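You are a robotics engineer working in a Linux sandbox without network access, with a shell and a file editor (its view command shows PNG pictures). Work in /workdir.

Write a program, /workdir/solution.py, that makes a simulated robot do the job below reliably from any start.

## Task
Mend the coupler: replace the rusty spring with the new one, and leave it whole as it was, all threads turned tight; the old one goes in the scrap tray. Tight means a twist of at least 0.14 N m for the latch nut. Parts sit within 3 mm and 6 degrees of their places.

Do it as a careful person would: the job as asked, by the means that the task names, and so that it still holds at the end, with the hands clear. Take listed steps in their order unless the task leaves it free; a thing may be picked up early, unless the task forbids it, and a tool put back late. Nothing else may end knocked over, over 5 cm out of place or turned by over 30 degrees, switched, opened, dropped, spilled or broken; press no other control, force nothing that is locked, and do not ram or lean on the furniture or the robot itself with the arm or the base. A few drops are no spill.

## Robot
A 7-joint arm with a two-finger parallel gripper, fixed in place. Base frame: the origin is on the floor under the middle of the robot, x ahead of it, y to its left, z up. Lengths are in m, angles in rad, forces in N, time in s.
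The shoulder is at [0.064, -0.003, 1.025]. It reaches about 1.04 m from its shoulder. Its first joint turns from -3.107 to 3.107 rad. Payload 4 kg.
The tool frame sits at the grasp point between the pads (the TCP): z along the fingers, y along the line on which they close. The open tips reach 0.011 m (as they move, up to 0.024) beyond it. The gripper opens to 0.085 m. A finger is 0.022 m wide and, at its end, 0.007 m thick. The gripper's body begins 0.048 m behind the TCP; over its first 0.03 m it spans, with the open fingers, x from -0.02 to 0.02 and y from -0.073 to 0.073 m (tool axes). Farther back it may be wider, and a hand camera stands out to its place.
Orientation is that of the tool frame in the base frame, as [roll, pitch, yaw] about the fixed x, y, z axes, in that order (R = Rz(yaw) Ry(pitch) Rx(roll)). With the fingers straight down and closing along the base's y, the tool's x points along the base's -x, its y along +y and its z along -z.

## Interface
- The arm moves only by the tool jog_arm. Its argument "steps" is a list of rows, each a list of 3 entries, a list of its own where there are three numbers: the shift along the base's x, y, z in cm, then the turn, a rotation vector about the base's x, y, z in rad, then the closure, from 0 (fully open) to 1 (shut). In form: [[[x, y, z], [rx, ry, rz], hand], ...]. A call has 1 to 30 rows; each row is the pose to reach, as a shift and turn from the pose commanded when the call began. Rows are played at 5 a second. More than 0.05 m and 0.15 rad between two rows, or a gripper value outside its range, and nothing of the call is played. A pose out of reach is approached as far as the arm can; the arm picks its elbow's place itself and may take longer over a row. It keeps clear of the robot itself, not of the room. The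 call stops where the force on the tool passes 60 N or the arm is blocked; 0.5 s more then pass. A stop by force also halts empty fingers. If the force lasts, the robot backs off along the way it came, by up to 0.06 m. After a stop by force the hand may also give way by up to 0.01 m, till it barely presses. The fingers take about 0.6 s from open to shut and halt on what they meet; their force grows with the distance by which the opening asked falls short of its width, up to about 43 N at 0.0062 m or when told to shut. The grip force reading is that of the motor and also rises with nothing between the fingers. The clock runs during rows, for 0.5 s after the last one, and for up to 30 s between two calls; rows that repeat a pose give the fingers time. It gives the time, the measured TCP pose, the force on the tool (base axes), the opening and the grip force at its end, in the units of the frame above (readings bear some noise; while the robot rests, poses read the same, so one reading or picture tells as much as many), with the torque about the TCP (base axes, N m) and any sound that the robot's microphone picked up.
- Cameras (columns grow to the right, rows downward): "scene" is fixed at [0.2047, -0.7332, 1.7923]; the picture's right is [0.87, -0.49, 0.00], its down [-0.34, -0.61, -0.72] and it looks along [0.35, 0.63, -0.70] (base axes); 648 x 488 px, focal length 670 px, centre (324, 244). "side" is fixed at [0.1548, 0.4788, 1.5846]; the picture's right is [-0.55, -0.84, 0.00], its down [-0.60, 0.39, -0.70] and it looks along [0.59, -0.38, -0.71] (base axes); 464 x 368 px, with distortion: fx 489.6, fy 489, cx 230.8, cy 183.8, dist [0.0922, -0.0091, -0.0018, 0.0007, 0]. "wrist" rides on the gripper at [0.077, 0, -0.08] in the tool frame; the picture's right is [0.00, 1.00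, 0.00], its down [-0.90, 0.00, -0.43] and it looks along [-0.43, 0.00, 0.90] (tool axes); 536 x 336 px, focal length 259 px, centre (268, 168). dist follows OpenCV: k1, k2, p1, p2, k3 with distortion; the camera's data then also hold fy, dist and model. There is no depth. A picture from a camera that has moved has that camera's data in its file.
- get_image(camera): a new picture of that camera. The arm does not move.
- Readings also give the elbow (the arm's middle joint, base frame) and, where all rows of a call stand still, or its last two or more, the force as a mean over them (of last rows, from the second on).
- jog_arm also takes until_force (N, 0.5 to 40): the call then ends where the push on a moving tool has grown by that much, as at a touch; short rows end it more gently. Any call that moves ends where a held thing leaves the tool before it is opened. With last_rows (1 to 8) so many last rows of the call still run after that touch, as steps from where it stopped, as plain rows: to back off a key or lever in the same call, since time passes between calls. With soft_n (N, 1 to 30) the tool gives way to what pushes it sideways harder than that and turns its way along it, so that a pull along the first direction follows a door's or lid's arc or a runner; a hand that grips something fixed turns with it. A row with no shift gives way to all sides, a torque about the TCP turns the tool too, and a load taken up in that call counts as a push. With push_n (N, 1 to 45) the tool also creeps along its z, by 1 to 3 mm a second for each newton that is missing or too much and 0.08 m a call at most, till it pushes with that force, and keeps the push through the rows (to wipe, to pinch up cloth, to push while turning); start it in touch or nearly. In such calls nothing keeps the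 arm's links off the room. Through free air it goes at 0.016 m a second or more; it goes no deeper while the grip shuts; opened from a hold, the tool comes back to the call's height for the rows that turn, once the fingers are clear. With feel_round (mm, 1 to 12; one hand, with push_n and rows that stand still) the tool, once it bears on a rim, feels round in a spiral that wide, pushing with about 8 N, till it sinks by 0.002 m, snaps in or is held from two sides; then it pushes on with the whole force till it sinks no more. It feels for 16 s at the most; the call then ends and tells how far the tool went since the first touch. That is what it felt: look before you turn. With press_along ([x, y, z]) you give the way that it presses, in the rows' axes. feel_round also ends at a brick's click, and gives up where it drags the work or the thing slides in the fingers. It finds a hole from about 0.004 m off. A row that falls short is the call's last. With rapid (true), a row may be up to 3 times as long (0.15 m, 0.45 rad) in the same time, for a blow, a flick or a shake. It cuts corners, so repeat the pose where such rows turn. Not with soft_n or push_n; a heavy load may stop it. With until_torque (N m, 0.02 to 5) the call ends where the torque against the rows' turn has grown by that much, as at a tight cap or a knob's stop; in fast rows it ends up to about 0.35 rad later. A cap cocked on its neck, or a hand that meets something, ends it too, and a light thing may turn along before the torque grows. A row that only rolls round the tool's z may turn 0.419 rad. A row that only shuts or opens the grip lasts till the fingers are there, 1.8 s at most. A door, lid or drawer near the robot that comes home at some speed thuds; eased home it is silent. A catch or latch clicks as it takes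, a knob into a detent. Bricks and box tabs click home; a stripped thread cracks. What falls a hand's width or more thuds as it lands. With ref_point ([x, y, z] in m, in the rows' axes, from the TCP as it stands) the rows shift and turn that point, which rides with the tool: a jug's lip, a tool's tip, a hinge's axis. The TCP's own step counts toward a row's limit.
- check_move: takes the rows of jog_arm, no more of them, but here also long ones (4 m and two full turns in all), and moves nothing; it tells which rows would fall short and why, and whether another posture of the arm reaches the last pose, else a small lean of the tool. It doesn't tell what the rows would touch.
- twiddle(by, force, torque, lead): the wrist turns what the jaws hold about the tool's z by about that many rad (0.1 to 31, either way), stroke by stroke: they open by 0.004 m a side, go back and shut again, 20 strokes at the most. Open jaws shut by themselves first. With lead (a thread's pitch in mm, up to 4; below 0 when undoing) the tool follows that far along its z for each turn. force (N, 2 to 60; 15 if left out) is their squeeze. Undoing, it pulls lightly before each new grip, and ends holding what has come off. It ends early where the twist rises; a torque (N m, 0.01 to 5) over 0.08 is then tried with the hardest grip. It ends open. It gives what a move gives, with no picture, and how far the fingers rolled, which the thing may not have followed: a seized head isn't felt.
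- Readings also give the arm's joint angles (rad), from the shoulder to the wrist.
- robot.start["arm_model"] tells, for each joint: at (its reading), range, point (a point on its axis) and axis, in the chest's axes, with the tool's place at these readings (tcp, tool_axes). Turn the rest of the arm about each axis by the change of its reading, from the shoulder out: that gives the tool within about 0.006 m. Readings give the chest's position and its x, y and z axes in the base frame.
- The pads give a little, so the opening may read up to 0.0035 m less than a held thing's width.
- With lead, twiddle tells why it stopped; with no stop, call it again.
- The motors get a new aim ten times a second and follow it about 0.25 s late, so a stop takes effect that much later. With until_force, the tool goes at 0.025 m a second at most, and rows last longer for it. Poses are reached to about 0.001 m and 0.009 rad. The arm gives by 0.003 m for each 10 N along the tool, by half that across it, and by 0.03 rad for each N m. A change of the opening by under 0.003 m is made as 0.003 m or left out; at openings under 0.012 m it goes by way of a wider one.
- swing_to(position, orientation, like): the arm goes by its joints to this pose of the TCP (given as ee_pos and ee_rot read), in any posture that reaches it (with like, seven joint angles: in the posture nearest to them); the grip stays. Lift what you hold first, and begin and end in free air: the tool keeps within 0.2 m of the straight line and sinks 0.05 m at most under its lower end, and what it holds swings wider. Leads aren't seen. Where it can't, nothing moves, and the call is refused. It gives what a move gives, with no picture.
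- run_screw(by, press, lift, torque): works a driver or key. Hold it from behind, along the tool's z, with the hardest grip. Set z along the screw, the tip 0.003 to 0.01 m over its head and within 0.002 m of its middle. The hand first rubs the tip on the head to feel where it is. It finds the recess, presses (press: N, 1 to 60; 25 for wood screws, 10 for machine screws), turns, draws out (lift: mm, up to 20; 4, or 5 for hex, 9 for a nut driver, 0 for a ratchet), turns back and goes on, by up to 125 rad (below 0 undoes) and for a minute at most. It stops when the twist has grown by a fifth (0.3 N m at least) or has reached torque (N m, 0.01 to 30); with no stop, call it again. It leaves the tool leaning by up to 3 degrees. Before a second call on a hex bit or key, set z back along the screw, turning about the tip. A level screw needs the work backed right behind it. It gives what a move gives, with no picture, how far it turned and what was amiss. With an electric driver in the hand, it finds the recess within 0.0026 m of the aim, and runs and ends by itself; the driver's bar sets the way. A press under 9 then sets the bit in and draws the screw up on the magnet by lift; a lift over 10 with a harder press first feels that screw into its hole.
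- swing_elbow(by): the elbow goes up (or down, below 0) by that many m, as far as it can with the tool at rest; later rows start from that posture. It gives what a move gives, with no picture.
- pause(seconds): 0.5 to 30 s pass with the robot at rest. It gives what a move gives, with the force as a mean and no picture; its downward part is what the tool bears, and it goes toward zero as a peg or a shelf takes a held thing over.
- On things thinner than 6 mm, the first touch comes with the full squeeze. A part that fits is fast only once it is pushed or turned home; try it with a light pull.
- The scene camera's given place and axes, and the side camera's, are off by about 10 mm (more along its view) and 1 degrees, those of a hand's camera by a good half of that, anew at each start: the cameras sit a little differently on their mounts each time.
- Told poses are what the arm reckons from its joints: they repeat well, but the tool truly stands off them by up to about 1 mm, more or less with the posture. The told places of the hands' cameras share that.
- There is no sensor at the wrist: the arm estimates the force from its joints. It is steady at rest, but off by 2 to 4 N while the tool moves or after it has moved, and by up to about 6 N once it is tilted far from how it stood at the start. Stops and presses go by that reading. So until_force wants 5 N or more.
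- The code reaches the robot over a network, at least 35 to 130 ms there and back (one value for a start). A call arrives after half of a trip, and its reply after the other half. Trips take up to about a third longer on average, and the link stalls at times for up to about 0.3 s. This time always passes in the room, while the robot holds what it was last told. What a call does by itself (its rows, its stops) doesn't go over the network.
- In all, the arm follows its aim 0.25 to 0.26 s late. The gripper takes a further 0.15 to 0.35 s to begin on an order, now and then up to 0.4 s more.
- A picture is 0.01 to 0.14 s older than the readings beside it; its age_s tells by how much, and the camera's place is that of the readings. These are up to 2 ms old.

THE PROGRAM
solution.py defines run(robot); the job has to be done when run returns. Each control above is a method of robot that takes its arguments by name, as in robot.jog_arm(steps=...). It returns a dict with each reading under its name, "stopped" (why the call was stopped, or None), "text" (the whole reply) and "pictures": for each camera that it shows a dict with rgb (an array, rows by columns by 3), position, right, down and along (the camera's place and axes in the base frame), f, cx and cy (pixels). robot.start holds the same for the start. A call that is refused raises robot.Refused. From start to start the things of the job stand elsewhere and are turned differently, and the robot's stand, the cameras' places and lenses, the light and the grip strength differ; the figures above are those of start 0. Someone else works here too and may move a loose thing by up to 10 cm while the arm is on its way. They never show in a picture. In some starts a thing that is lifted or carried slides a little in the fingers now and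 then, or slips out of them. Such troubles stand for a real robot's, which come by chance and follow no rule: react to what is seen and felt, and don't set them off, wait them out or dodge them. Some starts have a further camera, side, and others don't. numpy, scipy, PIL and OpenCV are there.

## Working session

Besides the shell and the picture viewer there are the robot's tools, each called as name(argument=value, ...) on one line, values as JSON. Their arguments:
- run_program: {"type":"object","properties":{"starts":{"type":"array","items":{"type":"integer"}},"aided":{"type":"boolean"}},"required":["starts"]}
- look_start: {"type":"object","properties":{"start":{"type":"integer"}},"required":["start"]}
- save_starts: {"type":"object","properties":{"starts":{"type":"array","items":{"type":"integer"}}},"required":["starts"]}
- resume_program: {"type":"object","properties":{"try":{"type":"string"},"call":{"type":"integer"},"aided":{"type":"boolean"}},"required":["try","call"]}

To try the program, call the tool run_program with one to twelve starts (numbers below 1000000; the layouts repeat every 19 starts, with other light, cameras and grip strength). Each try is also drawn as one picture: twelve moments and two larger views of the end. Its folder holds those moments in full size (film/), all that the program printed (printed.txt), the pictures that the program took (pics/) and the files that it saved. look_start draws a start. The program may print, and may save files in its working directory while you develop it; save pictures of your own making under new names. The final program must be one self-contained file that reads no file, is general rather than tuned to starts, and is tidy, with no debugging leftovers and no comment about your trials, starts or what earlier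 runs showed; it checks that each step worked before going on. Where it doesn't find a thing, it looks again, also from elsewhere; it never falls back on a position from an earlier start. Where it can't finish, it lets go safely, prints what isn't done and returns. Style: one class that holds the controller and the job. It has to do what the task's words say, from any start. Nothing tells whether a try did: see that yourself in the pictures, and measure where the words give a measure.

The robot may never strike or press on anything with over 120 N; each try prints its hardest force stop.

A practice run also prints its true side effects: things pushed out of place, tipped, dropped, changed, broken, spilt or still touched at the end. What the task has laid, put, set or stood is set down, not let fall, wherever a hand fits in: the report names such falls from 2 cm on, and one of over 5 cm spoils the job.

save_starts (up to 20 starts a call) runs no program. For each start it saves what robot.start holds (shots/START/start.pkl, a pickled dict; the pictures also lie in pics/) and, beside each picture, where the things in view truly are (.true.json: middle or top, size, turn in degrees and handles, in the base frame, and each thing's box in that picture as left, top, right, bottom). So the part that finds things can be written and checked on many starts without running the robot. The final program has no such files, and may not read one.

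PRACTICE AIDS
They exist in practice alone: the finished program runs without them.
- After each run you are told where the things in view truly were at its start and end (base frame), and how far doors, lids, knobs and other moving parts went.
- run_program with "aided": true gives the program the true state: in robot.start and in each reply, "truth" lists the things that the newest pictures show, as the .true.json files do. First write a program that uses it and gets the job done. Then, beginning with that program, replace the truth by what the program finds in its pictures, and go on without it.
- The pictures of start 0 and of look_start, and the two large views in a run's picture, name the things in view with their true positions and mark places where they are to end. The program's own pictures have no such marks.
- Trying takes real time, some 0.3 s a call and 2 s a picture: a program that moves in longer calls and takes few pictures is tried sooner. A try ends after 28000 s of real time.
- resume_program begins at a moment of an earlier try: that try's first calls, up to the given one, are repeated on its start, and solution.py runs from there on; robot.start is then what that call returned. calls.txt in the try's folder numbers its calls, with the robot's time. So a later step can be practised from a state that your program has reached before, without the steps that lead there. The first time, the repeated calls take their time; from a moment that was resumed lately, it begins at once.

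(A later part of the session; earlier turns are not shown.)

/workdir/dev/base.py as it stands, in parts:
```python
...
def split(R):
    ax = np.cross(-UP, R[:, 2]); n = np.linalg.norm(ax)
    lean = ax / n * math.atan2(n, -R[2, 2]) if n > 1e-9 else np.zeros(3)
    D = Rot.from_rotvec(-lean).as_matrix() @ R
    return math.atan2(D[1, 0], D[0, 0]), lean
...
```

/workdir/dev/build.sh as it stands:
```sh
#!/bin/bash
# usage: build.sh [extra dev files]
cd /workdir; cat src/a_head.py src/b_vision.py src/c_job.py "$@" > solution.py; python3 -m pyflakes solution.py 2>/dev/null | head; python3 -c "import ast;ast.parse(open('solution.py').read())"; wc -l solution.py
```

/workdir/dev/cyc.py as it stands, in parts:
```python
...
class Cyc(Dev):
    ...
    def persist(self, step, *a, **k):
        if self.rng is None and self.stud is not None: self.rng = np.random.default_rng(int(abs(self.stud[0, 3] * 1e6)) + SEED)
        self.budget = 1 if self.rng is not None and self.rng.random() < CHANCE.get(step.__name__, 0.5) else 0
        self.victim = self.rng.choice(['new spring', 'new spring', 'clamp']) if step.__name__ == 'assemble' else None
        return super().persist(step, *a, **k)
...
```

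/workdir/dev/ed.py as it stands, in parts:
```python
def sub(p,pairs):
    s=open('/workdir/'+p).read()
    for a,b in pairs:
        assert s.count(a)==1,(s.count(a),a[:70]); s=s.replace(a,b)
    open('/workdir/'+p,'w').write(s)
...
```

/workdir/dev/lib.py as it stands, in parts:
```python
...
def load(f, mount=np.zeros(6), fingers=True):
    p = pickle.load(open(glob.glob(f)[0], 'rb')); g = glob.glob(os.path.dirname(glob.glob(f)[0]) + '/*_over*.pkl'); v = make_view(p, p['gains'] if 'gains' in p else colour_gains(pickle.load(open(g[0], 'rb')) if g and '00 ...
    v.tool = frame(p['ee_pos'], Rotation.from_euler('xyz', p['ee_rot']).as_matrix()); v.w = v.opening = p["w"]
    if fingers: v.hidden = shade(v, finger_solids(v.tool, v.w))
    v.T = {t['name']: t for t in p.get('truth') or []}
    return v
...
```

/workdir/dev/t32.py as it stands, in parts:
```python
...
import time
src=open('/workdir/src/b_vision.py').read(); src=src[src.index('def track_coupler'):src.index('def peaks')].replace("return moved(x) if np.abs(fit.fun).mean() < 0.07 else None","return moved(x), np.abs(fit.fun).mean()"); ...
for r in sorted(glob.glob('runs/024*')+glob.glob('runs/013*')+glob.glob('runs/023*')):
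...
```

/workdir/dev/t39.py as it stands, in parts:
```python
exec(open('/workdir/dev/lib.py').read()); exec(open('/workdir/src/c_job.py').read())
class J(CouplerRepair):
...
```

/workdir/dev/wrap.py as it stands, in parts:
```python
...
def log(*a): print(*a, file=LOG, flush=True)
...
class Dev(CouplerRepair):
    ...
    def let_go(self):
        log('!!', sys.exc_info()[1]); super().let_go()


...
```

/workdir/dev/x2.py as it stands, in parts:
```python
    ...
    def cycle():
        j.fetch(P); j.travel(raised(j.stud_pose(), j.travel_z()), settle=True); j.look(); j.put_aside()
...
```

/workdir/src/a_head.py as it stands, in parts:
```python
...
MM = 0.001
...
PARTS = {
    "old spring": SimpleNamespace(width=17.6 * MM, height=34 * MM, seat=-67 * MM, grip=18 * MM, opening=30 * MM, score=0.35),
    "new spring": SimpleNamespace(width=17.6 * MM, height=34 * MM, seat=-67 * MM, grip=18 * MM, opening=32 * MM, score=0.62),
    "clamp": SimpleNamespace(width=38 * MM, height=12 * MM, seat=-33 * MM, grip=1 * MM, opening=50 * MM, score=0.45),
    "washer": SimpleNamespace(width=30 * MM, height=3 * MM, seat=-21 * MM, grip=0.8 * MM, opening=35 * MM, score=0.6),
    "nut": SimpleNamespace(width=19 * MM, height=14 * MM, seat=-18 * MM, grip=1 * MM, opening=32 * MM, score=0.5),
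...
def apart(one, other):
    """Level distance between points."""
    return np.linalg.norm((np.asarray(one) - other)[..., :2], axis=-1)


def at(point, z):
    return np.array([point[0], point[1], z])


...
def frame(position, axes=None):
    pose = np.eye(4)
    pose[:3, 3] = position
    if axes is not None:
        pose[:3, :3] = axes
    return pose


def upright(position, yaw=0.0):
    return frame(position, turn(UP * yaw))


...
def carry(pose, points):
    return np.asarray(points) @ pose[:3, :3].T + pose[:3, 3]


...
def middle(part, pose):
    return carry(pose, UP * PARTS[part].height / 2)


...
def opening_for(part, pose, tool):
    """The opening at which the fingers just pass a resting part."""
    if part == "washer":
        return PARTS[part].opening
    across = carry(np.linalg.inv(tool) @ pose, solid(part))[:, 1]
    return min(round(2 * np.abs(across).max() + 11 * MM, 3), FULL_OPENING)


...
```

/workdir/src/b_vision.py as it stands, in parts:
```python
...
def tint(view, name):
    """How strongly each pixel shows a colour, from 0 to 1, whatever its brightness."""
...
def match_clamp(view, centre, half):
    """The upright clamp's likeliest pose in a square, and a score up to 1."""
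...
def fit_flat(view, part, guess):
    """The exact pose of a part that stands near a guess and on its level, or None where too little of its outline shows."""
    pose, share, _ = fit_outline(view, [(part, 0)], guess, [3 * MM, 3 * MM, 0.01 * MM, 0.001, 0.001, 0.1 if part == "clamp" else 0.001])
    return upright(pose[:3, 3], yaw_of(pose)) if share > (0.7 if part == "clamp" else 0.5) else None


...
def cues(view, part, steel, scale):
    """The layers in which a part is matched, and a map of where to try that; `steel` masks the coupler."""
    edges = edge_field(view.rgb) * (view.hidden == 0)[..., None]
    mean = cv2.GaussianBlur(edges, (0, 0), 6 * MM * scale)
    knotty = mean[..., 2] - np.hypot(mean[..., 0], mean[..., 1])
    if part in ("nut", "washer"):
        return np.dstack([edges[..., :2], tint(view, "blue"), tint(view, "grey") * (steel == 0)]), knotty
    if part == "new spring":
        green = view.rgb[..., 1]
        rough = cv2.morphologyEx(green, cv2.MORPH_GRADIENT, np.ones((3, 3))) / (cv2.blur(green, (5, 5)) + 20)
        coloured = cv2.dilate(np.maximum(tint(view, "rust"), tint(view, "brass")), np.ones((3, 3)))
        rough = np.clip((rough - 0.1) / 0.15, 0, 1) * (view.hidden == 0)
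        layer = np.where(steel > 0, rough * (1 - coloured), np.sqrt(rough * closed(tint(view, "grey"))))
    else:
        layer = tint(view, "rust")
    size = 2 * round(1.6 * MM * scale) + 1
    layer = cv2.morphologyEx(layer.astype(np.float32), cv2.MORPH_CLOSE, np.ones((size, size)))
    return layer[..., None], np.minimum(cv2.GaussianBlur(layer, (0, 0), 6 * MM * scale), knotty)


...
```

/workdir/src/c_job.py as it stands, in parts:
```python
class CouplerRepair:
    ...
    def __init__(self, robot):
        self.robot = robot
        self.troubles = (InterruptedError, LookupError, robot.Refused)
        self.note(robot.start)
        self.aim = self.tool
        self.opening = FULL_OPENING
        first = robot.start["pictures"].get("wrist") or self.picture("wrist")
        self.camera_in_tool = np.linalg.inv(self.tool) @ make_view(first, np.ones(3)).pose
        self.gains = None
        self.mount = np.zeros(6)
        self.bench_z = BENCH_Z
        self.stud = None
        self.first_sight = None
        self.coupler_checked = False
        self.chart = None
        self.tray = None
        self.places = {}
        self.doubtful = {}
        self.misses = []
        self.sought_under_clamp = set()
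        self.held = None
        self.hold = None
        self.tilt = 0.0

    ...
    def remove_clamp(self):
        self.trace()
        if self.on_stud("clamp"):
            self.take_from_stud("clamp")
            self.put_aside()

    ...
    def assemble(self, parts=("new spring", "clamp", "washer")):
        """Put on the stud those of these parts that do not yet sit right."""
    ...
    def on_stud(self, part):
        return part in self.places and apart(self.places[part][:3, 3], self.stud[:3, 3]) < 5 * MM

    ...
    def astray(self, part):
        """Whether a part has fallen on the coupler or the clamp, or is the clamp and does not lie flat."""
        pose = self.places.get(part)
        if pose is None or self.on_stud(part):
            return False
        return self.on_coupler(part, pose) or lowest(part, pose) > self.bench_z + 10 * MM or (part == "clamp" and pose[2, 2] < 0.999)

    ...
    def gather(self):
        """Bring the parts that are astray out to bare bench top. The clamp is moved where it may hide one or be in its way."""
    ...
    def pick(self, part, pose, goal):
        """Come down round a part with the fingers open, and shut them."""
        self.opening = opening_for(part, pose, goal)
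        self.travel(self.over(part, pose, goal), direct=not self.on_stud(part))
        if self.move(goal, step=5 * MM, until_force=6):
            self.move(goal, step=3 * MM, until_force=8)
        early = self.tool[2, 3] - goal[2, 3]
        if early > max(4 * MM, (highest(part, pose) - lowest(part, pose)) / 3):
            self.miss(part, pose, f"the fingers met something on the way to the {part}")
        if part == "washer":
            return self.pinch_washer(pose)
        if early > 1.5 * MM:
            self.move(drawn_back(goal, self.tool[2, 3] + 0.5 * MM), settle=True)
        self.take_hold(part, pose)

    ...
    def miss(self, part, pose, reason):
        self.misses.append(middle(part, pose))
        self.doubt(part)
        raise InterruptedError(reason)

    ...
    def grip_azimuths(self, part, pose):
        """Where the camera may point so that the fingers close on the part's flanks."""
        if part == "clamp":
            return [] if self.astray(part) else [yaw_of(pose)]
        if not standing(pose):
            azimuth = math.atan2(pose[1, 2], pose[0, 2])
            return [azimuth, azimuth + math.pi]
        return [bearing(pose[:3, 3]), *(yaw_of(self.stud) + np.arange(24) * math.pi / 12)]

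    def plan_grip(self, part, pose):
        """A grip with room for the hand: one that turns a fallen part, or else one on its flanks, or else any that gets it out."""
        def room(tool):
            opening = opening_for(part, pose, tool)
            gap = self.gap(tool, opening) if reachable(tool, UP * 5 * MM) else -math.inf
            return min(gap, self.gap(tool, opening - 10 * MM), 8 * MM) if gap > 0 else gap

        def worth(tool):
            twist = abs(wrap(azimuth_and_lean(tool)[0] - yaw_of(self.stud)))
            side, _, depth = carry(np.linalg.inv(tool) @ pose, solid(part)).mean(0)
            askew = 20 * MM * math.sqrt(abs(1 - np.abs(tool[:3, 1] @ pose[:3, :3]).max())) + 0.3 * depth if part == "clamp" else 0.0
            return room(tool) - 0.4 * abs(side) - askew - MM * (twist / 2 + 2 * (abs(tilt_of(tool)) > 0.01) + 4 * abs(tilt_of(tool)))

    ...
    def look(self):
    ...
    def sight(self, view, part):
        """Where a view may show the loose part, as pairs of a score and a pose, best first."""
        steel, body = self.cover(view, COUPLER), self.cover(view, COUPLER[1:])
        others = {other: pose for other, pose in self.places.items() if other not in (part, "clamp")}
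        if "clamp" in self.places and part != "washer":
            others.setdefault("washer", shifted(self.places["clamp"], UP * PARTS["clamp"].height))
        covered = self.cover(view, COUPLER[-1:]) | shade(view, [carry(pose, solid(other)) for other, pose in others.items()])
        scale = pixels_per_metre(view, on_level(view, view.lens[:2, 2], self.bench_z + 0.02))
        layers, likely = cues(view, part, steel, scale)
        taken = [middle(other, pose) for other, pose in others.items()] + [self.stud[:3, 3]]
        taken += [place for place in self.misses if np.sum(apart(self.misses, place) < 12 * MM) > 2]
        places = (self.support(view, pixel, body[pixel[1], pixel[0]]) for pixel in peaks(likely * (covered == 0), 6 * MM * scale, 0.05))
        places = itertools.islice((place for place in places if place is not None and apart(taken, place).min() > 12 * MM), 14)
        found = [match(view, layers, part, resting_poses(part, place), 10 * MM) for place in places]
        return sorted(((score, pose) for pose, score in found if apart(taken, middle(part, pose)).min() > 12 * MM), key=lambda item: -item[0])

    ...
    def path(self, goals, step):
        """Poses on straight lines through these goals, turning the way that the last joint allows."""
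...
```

View /workdir/v/a.png

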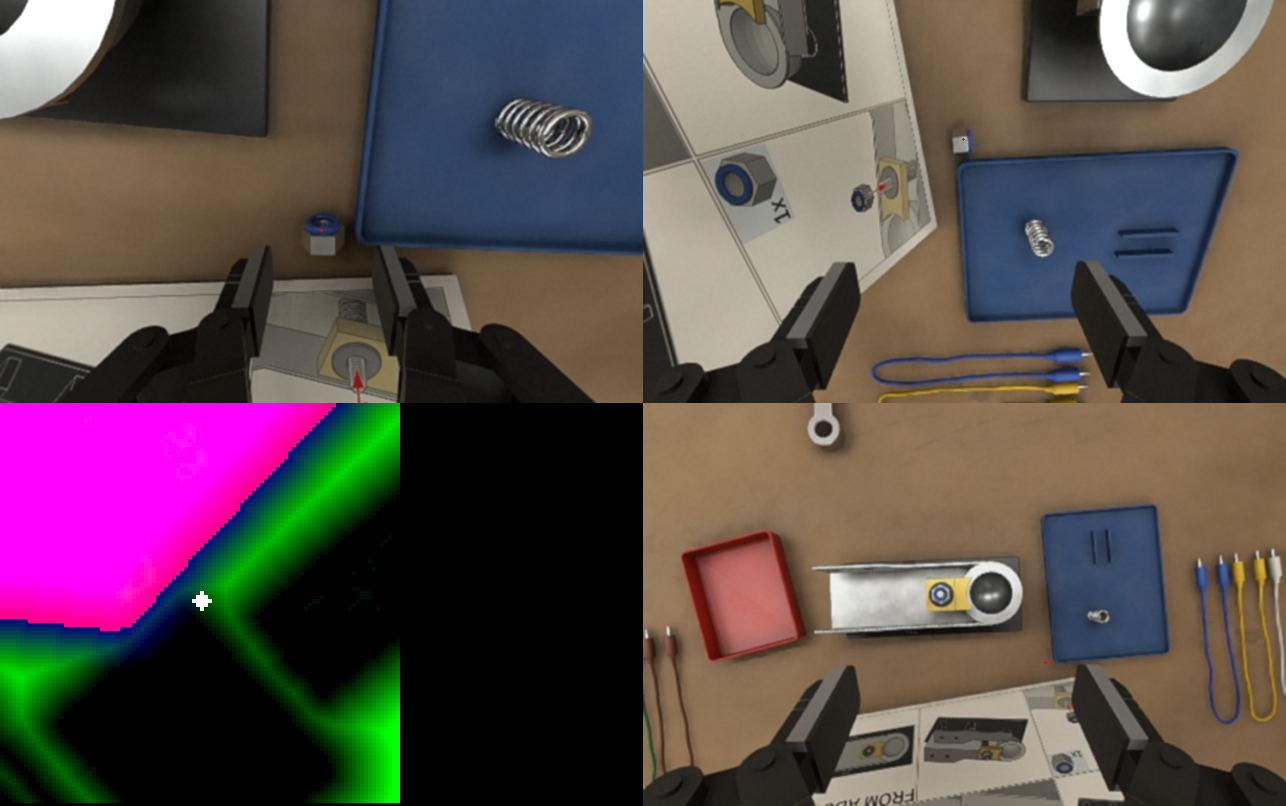

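```bash
cd /workdir && cp -r src src5 && cat > /tmp/e.py <<'E'
exec(open('/workdir/dev/ed.py').read())
sub('src/c_job.py', [
("""        self.misses = []
""", """        self.misses = []
        self.blocked = []
"""),
("""            self.miss(part, pose, f"the fingers met something on the way to the {part}")
""", """            self.blocked.append((middle(part, pose), goal[:3, 1]))
            self.miss(part, pose, f"the fingers met something on the way to the {part}")
"""),
("""        def room(tool):
            opening = opening_for(part, pose, tool)
""", """        barred = [line for place, line in self.blocked if apart(place, middle(part, pose)) < 8 * MM]

        def room(tool):
            if any(abs(tool[:3, 1] @ line) > 0.9 for line in barred):
                return -math.inf
            opening = opening_for(part, pose, tool)
"""),
("""            askew = 20 * MM * math.sqrt(abs(1 - np.abs(tool[:3, 1] @ pose[:3, :3]).max())) + 0.3 * depth if part == "clamp" else 0.0
""", """            line = np.abs(tool[:3, 1] @ pose[:3, :3])
            askew = MM * (20 * math.sqrt(abs(1 - line.max())) + 6 * line[2] + 2 * line[0]) + 0.3 * depth if part == "clamp" else 0.0
"""),
("""        if part == "clamp":
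            return pose if self.astray(part) else fit_flat(self.look(), part, pose)
        view = self.look()
""", """        if part == "clamp" and self.astray(part):
            return pose
        view = self.look()
        if part == "clamp":
            exact = fit_flat(view, part, pose)
            return pose if exact is None and match_clamp(view, pose[:3, 3], 0.06)[1] > PARTS[part].score else exact
"""),
("np.sum(apart(self.misses, place) < 12 * MM) > 2]", "np.sum(apart(self.misses, place) < 12 * MM) > 3]"),
])
sub('src/b_vision.py', [
("""        return np.dstack([edges[..., :2], tint(view, "blue"), tint(view, "grey") * (steel == 0)]), knotty
""", """        coloured = tint(view, "blue" if part == "nut" else "brass")
        return np.dstack([edges[..., :2], coloured, tint(view, "grey") * (steel == 0)]), knotty
"""),
])
E
python3 /tmp/e.py; cat dev/t39.py; cat dev/mock.py | head -40
```

```text
exec(open('/workdir/dev/lib.py').read()); exec(open('/workdir/src/c_job.py').read())
class J(CouplerRepair):
    def __init__(s,r):
        s.__dict__.update(pickle.load(open(r+'/state.pk','rb'))); s.doubtful={}; s.misses=[]; s.held=None
for r,ns in (('runs/030_start39',range(5,14)),('runs/027_start102',range(6,11)),('runs/030_start37',range(21,28))):
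    j=J(r); j.places.pop('nut')
    for n in ns:
        fs=glob.glob('%s/%03d_seek.pkl'%(r,n))
        if not fs: continue
        v=load(fs[0]); t=v.T.get('latch nut'); S=j.sight(v,'nut')
        g=j.plan_grip('nut',S[0][1]) if S and '37' not in r else None
        print(r[5:],n,*['%.2f %s %.1f'%(s,(carry(np.linalg.inv(j.stud),middle('nut',p))*1000).round(),p[2,2]) for s,p in S[:2]],'true',t and ((carry(np.linalg.inv(j.stud),t['centre'])*1000).round(),t['tilt']), g is not None and 'grip az %.0f tilt %.1f tip %s'%(math.degrees(wrap(azimuth_and_lean(g)[0]-yaw_of(j.stud))),tilt_of(g),(carry(np.linalg.inv(j.stud)@g,UP*.0245)*1000).round()))
# Logic test: ideal arm, crude contacts, vision stubbed by the truth, random slips.
exec(open('/workdir/dev/t12.py').read().split("if __name__")[0])
import traceback
class Refused(Exception): pass
class Mock:
    Refused=Refused
    def __init__(s,j0,seed,p):
        s.rng=np.random.default_rng(seed); s.p=p; s.stud=j0.stud; s.bz=j0.bench_z; s.j0=j0
        s.P={k:j0.seated(k) for k in ('old spring','clamp','nut')}; s.P['new spring']=j0.places['new spring']; s.screwed=True
        s.tool=within_reach(tool_pose(s.stud[:3,3]+UP*.2,0)); s.w=.085; s.held=None; s.t=0; s.ev=[]; s.start=s.rep(); s.mingap=1
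    def rep(s,stop=None): return dict(ee_pos=s.tool[:3,3].copy(),ee_rot=Rotation.from_matrix(s.tool[:3,:3]).as_euler('xyz'),stopped=stop,gripper_width=s.w,**{'joint angles':[0]*7})
    def level(s,part,pose):
        x,y,_=carry(np.linalg.inv(s.stud),middle(part,pose))
        if math.hypot(x,y)<.003: return s.stud[2,3]+(THREAD_START if part=='nut' else PARTS[part].seat)
        if -.021<x<.15 and abs(y)<.033: return s.stud[2,3]-.067
        return s.bz
    def drop(s,wild):
        part,s.held=s.held,None; pose=s.tool@s.hold; c=middle(part,pose)
        if wild and (apart(c,s.stud[:3,3])>.003 or s.rng.random()<.3):
            x=s.rng.uniform(.02,.12); y=s.rng.choice([s.rng.uniform(-.02,.02),-.09,.09]); c=carry(s.stud,[x,y,0])
            R=resting_poses(part,c); pose=R[s.rng.integers(len(R))] if s.rng.random()<.5 else R[0]
            if part=='clamp': pose=upright(c,yaw_of(s.stud)+(s.rng.uniform(-3,3) if abs(y)>.05 else 0))
        else:
            z=pose[:3,2]; zz=np.sign(z[2])*UP if abs(z[2])>.7 else at(z,0)/np.linalg.norm(z[:2]); pose=frame(pose[:3,3],turn(swing(z,zz))@pose[:3,:3])
            if zz[2]<0 and 'spring' in part: pose=upright(middle(part,pose))
        s.P[part]=shifted(pose,UP*(s.level(part,pose)-lowest(part,pose)))
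        if wild: s.ev.append('SLIP %s %s up%.0f'%(part,(carry(np.linalg.inv(s.stud),middle(part,s.P[part]))*1000).round()[:2],s.P[part][2,2]))
    def jog_arm(s,steps,until_force=None,push_n=None):
        assert 1<=len(steps)<=30; T0=s.aim if hasattr(s,'aim') else s.tool; prev=T0; s.t+=.5
        for sh,r,c in steps:
            T=frame(T0[:3,3]+np.array(sh)/100,turn(r)@T0[:3,:3]); s.t+=.2
            assert np.linalg.norm(T[:3,3]-prev[:3,3])<=.05 and np.linalg.norm(turn_between(prev,T))<=.15 and 0<=c<=1,'row'
            assert np.linalg.norm(wrist_of(T)-SHOULDER)<.73,'reach'
            tips=carry(T,[0,0,.024]); o=(1-c)*.085
            if push_n:
                k=min(s.P,key=lambda k:apart(middle(k,s.P[k]),tips)); s.P[k]=shifted(s.P[k],T[:3,3]-prev[:3,3])
            if s.held and until_force:
                d=s.level(s.held,T@s.hold)-lowest(s.held,T@s.hold)
                if d>0: s.aim=s.tool=shifted(T,UP*d); return s.rep('force')
            if not s.held and until_force and o<.001 and any(apart(middle(k,p),tips)<.012 and tips[2]<highest(k,p) for k,p in s.P.items()): s.aim=s.tool=T; return s.rep('force')
```

```bash
cd /workdir && cat > dev/t42.py <<'E'
exec(open('/workdir/dev/lib.py').read()); exec(open('/workdir/src/c_job.py').read())
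import re
class J(CouplerRepair):
    def __init__(s,r):
        s.__dict__.update(pickle.load(open(r+'/state.pk','rb'))); s.doubtful={}; s.misses=[]; s.blocked=[]; s.held=None
for r in sorted(glob.glob('runs/02[4-9]*')+glob.glob('runs/03*')):
    if not os.path.exists(r+'/log.txt') or not os.path.exists(r+'/state.pk'): continue
    L=open(r+'/log.txt').read().split('\n'); pics=[L[i-1].split()[1] for i,l in enumerate(L) if 'sight washer' in l and L[i-1].split()[:1]==['pic']]
    best=[]; false=[]
    for n in pics[:12]:
        v=load(r+'/'+n+'.pkl'); j=J(r); j.stud=v.raw['stud']; t=v.T.get('latch washer'); c=v.T.get('ball clamp')
        j.places={}
        if c and c['tilt'] in (0,180,174): j.places['clamp']=upright(at(c['centre'],c['centre'][2]-.006),math.radians(c['yaw']))@frame([.0095,0,0])
        for s,p in j.sight(v,'washer'):
            ok=t and apart(p[:3,3],t['centre'])<.008
            (best if ok else false).append((round(s,2),n[:3],tuple((carry(np.linalg.inv(j.stud),p[:3,3])*1000).round().astype(int).tolist())))
    if pics: print(r[5:],'TRUE',sorted(best)[::-1][:2],'FALSE',sorted(false)[::-1][:2])
E
time python3 dev/t42.py
```

```text
024_start2 TRUE [(np.float64(0.94), '040', (-56, 83, -117)), (np.float64(0.89), '031', (-55, 83, -117))] FALSE [(np.float64(0.52), '030', (37, 128, -117)), (np.float64(0.51), '030', (37, 128, -117))]
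024_start58 TRUE [(np.float64(-0.05), '018', (-8, 10, -20)), (np.float64(-0.06), '023', (-10, 6, -20))] FALSE [(np.float64(0.59), '025', (126, 123, -117)), (np.float64(0.56), '024', (215, 43, -117))]
024_start66 TRUE [(np.float64(0.92), '032', (-11, 112, -117)), (np.float64(0.92), '031', (-10, 112, -117))] FALSE [(np.float64(0.56), '024', (65, 121, -117)), (np.float64(0.55), '032', (66, 121, -117))]
026_start108 TRUE [(np.float64(0.91), '014', (14, 124, -117)), (np.float64(0.89), '027', (14, 124, -117))] FALSE [(np.float64(0.39), '014', (-57, -3, -56)), (np.float64(0.38), '014', (-57, -1, -56))]
027_start111 TRUE [] FALSE [(np.float64(0.6), '046', (-58, -5, -56)), (np.float64(0.56), '053', (-57, 5, -56))]
027_start112 TRUE [(np.float64(1.0), '073', (-37, -134, -117)), (np.float64(0.98), '064', (-37, -134, -117))] FALSE [(np.float64(0.92), '021', (-7, 139, -117)), (np.float64(0.87), '020', (-7, 140, -117))]
027_start113 TRUE [(np.float64(0.97), '033', (63, 119, -117)), (np.float64(0.95), '037', (63, 120, -117))] FALSE [(np.float64(0.57), '033', (-25, 122, -117)), (np.float64(0.57), '028', (-54, 3, -56))]
032_start25 TRUE [(np.float64(0.08), '060', (-22, -125, -117)), (np.float64(0.0), '061', (-20, -128, -117))] FALSE [(np.float64(0.68), '065', (-47, -215, -117)), (np.float64(0.67), '065', (-47, -216, -117))]
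032_start31 TRUE [(np.float64(0.6), '020', (-72, -4, -56)), (np.float64(0.55), '027', (-70, -3, -56))] FALSE [(np.float64(0.62), '029', (-238, -3, -113)), (np.float64(0.46), '029', (207, 18, -113))]
real	0m6.981s
user	0m6.820s
sys	0m0.219s
```

```bash
cd /workdir && for r in 024_start58 027_start111 027_start112; do echo == $r; grep -n "INJECT clamp\|moved latch washer\|FAILED\|washer has left\|not found\|^!!" runs/$r/log.txt | cut -c1-130 | tail -14; done
```

```text
== 024_start58
292:      moved latch washer [0.449, -0.459, 0.875] -> [0.451, -0.452, 0.875] 40.0 0
294:      moved latch washer [0.451, -0.452, 0.875] -> [0.451, -0.452, 0.871] 40.0 0
297:      moved latch washer [0.451, -0.452, 0.874] -> [0.444, -0.458, 0.874] 40.0 0
300:      moved latch washer [0.445, -0.457, 0.871] -> [0.445, -0.457, 0.875] 40.0 1
303:      moved latch washer [0.444, -0.454, 0.874] -> [0.444, -0.453, 0.865] 40.0 0
305:      moved latch washer [0.444, -0.453, 0.865] -> [0.443, -0.453, 0.837] 40.0 0
460:      moved latch washer [0.443, -0.453, 0.838] -> [0.446, -0.457, 0.886] 40.0 1
462:      moved latch washer [0.446, -0.457, 0.886] -> [0.543, -0.219, 0.792] -5.0 1
464:      moved latch washer [0.543, -0.219, 0.792] -> [0.543, -0.219, 0.767] -5.0 1
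466:      moved latch washer [0.543, -0.219, 0.767] -> [0.542, -0.219, 0.754] -5.0 1
522:      moved latch washer [0.542, -0.219, 0.753] -> [0.542, -0.218, 0.783] -5.0 0
549:      moved latch washer [0.305, -0.452, 0.742] -> [0.304, -0.452, 0.77] -50.0 0
568:!! the washer does not sit right
579:!! the hand has no room to take the washer
== 027_start111
77:!! INJECT clamp [16.9 33.4 40.6]
78:      moved latch washer [0.67, 0.027, 0.888] -> [0.516, 0.127, 0.741] -50.0 0
81:!! the clamp slipped out of the fingers
116:!! INJECT clamp [ 3.4 15.1 58.4]
119:!! the clamp slipped out of the fingers
152:!! the arm was held up (out of reach)
156:!! the arm was held up (out of reach)
160:!! the arm was held up (out of reach)
188:!! the arm was held up (stopped in row 12: the arm was blocked (upper arm on something outside); the commanded pose is now the
235:!! the arm was held up (stopped in row 12: the arm was blocked (upper arm on something outside); the commanded pose is now the
254:!! the washer has left its place on the clamp
279:!! the arm was held up (out of reach)
325:Trying again, since the washer has left its place on the clamp.
327:FAILED the arm was held up (out of reach)
== 027_start112
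223:      moved latch washer [0.505, 0.155, 0.742] -> [0.504, 0.155, 0.772] 123.0 180
250:!! INJECT nut [ -9.5 -29.6  40. ]
253:!! the nut slipped out of the fingers
373:!! INJECT nut [-14.4 -51.4  40. ]
376:!! the nut slipped out of the fingers
393:      moved latch washer [0.644, 0.131, 0.838] -> [0.645, 0.131, 0.869] -171.0 179
395:      moved latch washer [0.645, 0.131, 0.869] -> [0.644, 0.131, 0.885] -171.0 179
397:!! INJECT clamp [-41.9 -62.1  40.4]
398:      moved latch washer [0.644, 0.131, 0.885] -> [0.767, 0.069, 0.741] 172.0 180
401:!! the clamp slipped out of the fingers
416:!! the washer has left its place on the clamp
517:      moved latch washer [0.767, 0.069, 0.742] -> [0.767, 0.068, 0.772] 172.0 180
531:Trying again, since the washer has left its place on the clamp.
535:Trying again, since the washer has left its place on the clamp.
```

```bash
cd /workdir && cat > dev/e9.py <<'E'
# The clamp dropped again and again along its natural ways.
class Cl(Cyc):
    def keep(self, part, hold):
        Dev.keep(self, part, hold); self.armed = None
        if self.budget and part == 'clamp' and 'washer' not in self.doubtful and (self.on_stud('washer') or 'washer' not in self.places or self.gone):
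            off = apart(self.tool[:3, 3], self.stud[:3, 3]) < 0.015
            self.armed = (off, self.rng.uniform(-10, 110) * MM if off else self.rng.uniform(25, 140) * MM)
    def fit_clamp(self): self.assemble(('clamp',) if self.gone else ('clamp', 'washer'))
    def off_clamp(self): self.remove_clamp(); self.gather()
    gone = False
    def run(self):
        self.persist(self.find_coupler); self.persist(self.remove_nut)
        for step in itertools.cycle((self.off_clamp, self.fit_clamp)):
            if self.reading['time_s'] > UNTIL: break
            try: self.persist(step); print('ok')
            except self.troubles as e:
                log(traceback.format_exc()[-300:]); print('FAILED', e); log('FAILED', e); self.let_go()
                if 'washer' not in str(e) or self.gone: break
                self.gone = True; self.doubtful.pop('washer', None); self.places['washer'] = upright([0, 0, self.bench_z])
def run(robot):
    with contextlib.redirect_stdout(io.StringIO()) as out:
        try: Cl(robot).run()
        except SystemError: print('time')
        except Exception: log(traceback.format_exc()); print('CRASH', traceback.format_exc()[-300:])
    log(out.getvalue()); print(out.getvalue().replace('Trying again, since the ', '').replace(' slipped out of the fingers.', ' slip').replace('\n', '; '))
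E
cat > dev/plan.py <<'E'
UNTIL = 1000; SEED = 4
CHANCE = {'remove_nut': 0.0, 'off_clamp': 1.0, 'fit_clamp': 0.6}
E
dev/build.sh dev/wrap.py dev/plan.py dev/cyc.py dev/e9.py
```

```text
1951 solution.py
```

run_program(starts=[19,27,29,32], aided=true)

```text
start 19: the program ran to its end; ended at 1044 s after 637 calls; force stops 0; side effects: cp clamp was dropped, not set down; picture: runs/033_start19/film.png
truly, at the start (base frame, m): ball coupler middle [0.675, 0.103, 0.798], turned -103.0 degrees; new spring middle [0.754, 0.336, 0.761], turned -93.0 degrees; ball clamp middle [0.682, 0.131, 0.83], turned -103.0 degrees; latch washer middle [0.68, 0.122, 0.837], turned -103.0 degrees; latch nut middle [0.68, 0.122, 0.846], turned -103.0 degrees; rusty spring middle [0.68, 0.122, 0.807], turned -103.0 degrees; scrap top [0.696, -0.165, 0.744], turned -88.0 degrees
truly, at the end (base frame, m): ball coupler middle [0.675, 0.103, 0.798], turned -103.0 degrees; new spring middle [0.754, 0.336, 0.761], turned -93.0 degrees; ball clamp middle [0.584, 0.147, 0.748], turned -113.0 degrees; latch washer middle [0.566, 0.16, 0.742], turned -85.0 degrees; latch nut middle [0.531, 0.074, 0.747], turned -74.0 degrees; rusty spring middle [0.679, 0.122, 0.807], turned -103.0 degrees; scrap top [0.696, -0.165, 0.744], turned -88.0 degrees; latch parts tray middle [0.71, 0.358, 0.746], turned -93.0 degrees; coupler leaflet middle [0.954, 0.1, 0.873], turned -89.0 degrees; blue bullet plug middle [0.727, 0.484, 0.746], turned 90.0 degrees; blue bullet plug middle [0.727, 0.516, 0.746], turned 90.0 degrees; yellow bullet plug middle [0.727, 0.539, 0.746], turned 90.0 degrees; blue test lead middle [0.854, 0.5, 0.742]; leg eye middle [0.42, -0.03, 0.752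], turned -95.0 degrees; scrap tray middle [0.696, -0.165, 0.754], turned -88.0 degrees; yellow bullet plug middle [0.727, 0.571, 0.746], turned 90.0 degrees
clamp slip; washer has left its place on the clamp.; ok; ok; clamp slip; washer has left its place on the clamp.; ok; ok; clamp slip; washer has left its place on the clamp.; ok; washer does not sit right.; ok; clamp slip; washer has left its place on the clamp.; ok; ok; clamp slip; ok; clamp slip; washer has left its place on the clamp.; FAILED the washer was not found;

start 27: the program ran to its end; ended at 1002 s after 569 calls; force stops 0; side effects: none; picture: runs/033_start27/film.png
truly, at the start (base frame, m): ball coupler middle [0.708, -0.048, 0.798], turned 95.0 degrees; new spring middle [0.645, -0.276, 0.761], turned 90.0 degrees; ball clamp middle [0.711, -0.077, 0.83], turned 95.0 degrees; latch washer middle [0.71, -0.068, 0.837], turned 95.0 degrees; latch nut middle [0.71, -0.068, 0.846], turned 95.0 degrees; rusty spring middle [0.71, -0.068, 0.807], turned 95.0 degrees; scrap top [0.664, 0.227, 0.744], turned 77.0 degrees; coupler leaflet middle [0.455, -0.035, 0.873], turned 90.0 degrees
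truly, at the end (base frame, m): ball coupler middle [0.708, -0.048, 0.798], turned 95.0 degrees; new spring middle [0.645, -0.276, 0.761], turned 90.0 degrees; ball clamp middle [0.711, -0.076, 0.83], turned 95.0 degrees; latch washer middle [0.721, 0.051, 0.791], turned 79.0 degrees; latch nut middle [0.595, -0.091, 0.747], turned 66.0 degrees; rusty spring middle [0.71, -0.068, 0.807], turned 95.0 degrees; scrap top [0.664, 0.227, 0.744], turned 77.0 degrees; coupler leaflet middle [0.455, -0.035, 0.873], turned 90.0 degrees; latch parts tray middle [0.69, -0.297, 0.746], turned 90.0 degrees; scrap tray middle [0.664, 0.227, 0.754], turned 77.0 degrees; leg eye middle [0.98, 0.08, 0.752], turned 85.0 degrees; blue bullet plug middle [0.673, -0.434, 0.746], turned -90.0 degrees; blue bullet plug middle [0.673, -0.466, 0.746], turned -90.0 degrees; brown bullet plug middle [0.673, 0.349, 0.746], turned -90.0 degrees; blue test lead middle [0.546, -0.45, 0.742]; yellow bullet plug middle [0.673, -0.489, 0.746], turned -90.0 degrees
clamp slip; washer has left its place on the clamp.; washer did not come up with the fingers.; fingers missed the washer.; fingers missed the washer.; fingers missed the washer.; washer did not come up with the fingers.; fingers missed the washer.; FAILED the washer was not found; clamp slip; ok;

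start 29: the program ran to its end; ended at 1121 s after 574 calls; force stops 0; side effects: cp clamp is still touched; cp clamp was dropped, not set down; picture: runs/033_start29/film.png
truly, at the start (base frame, m): ball coupler middle [0.389, -0.513, 0.798], turned 47.0 degrees; new spring middle [0.207, -0.644, 0.761], turned 43.0 degrees; ball clamp middle [0.369, -0.535, 0.83], turned 47.0 degrees; latch washer middle [0.376, -0.528, 0.837], turned 47.0 degrees; latch nut middle [0.376, -0.528, 0.846], turned 47.0 degrees; rusty spring middle [0.376, -0.528, 0.807], turned 47.0 degrees; scrap top [0.565, -0.324, 0.744], turned 47.0 degrees; coupler leaflet middle [0.211, -0.359, 0.873], turned 44.0 degrees; scrap tray middle [0.565, -0.324, 0.754], turned 47.0 degrees
truly, at the end (base frame, m): ball coupler middle [0.389, -0.513, 0.798], turned 47.0 degrees; new spring middle [0.207, -0.644, 0.761], turned 43.0 degrees; ball clamp middle [0.369, -0.534, 0.879], turned 47.0 degrees; latch washer middle [0.506, -0.591, 0.741], turned -11.0 degrees; latch nut middle [0.552, -0.492, 0.747], turned -28.0 degrees; rusty spring middle [0.376, -0.527, 0.807], turned 48.0 degrees; scrap top [0.565, -0.324, 0.744], turned 47.0 degrees; coupler leaflet middle [0.211, -0.359, 0.873], turned 44.0 degrees; latch parts tray middle [0.223, -0.69, 0.746], turned 43.0 degrees; scrap tray middle [0.565, -0.324, 0.754], turned 47.0 degrees; leg eye middle [0.679, -0.636, 0.752], turned 40.0 degrees; blue bullet plug middle [0.098, -0.783, 0.746], turned -135.0 degrees; blue bullet plug middle [0.076, -0.805, 0.746], turned -135.0 degrees; brown bullet plug middle [0.652, -0.229, 0.746], turned -135.0 degrees; blue test lead middle [-0.002, -0.704, 0.742]
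clamp slip; washer has left its place on the clamp.; FAILED the washer was not found; clamp slip; ok; clamp slip; ok; ok; clamp slip; ok; clamp slip; ok; clamp slip; ok; ok; clamp slip; ok; clamp slip; time;

start 32: the program ran to its end; ended at 1043 s after 654 calls; force stops 0; side effects: none; picture: runs/033_start32/film.png
truly, at the start (base frame, m): ball coupler middle [0.638, 0.255, 0.798], turned 91.0 degrees; new spring middle [0.603, 0.031, 0.761], turned 83.0 degrees; ball clamp middle [0.639, 0.226, 0.83], turned 91.0 degrees; latch washer middle [0.638, 0.235, 0.837], turned 91.0 degrees; latch nut middle [0.638, 0.235, 0.846], turned 91.0 degrees; rusty spring middle [0.638, 0.235, 0.807], turned 91.0 degrees; scrap top [0.618, 0.526, 0.744], turned 79.0 degrees; coupler leaflet middle [0.393, 0.275, 0.873], turned 92.0 degrees; latch parts tray middle [0.645, 0.006, 0.746], turned 83.0 degrees
truly, at the end (base frame, m): ball coupler middle [0.638, 0.255, 0.798], turned 91.0 degrees; new spring middle [0.603, 0.031, 0.761], turned 83.0 degrees; ball clamp middle [0.638, 0.226, 0.83], turned 91.0 degrees; latch washer middle [0.768, 0.136, 0.741], turned -40.0 degrees; latch nut middle [0.55, 0.426, 0.747], turned 61.0 degrees; rusty spring middle [0.637, 0.235, 0.807], turned 92.0 degrees; scrap top [0.618, 0.526, 0.744], turned 79.0 degrees; latch parts tray middle [0.645, 0.006, 0.746], turned 83.0 degrees; coupler leaflet middle [0.393, 0.275, 0.873], turned 92.0 degrees; blue bullet plug middle [0.623, -0.134, 0.746], turned -90.0 degrees; blue bullet plug middle [0.623, -0.166, 0.746], turned -90.0 degrees; blue test lead middle [0.496, -0.15, 0.742]; yellow bullet plug middle [0.623, -0.189, 0.746], turned -90.0 degrees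; leg eye middle [0.93, 0.38, 0.752], turned 85.0 degrees; scrap tray middle [0.618, 0.526, 0.754], turned 79.0 degrees; yellow bullet plug middle [0.623, -0.221, 0.746], turned -90.0 degrees
clamp slip; washer has left its place on the clamp.; ok; ok; clamp slip; washer has left its place on the clamp.; ok; ok; clamp slip; washer has left its place on the clamp.; ok; washer did not come up with the fingers.; washer did not come up with the fingers.; fingers missed the washer.; washer did not come up with the fingers.; washer did not come up with the fingers.; fingers missed the washer.; fingers missed the washer.; fingers missed the washer.; FAILED the washer was not found;
```

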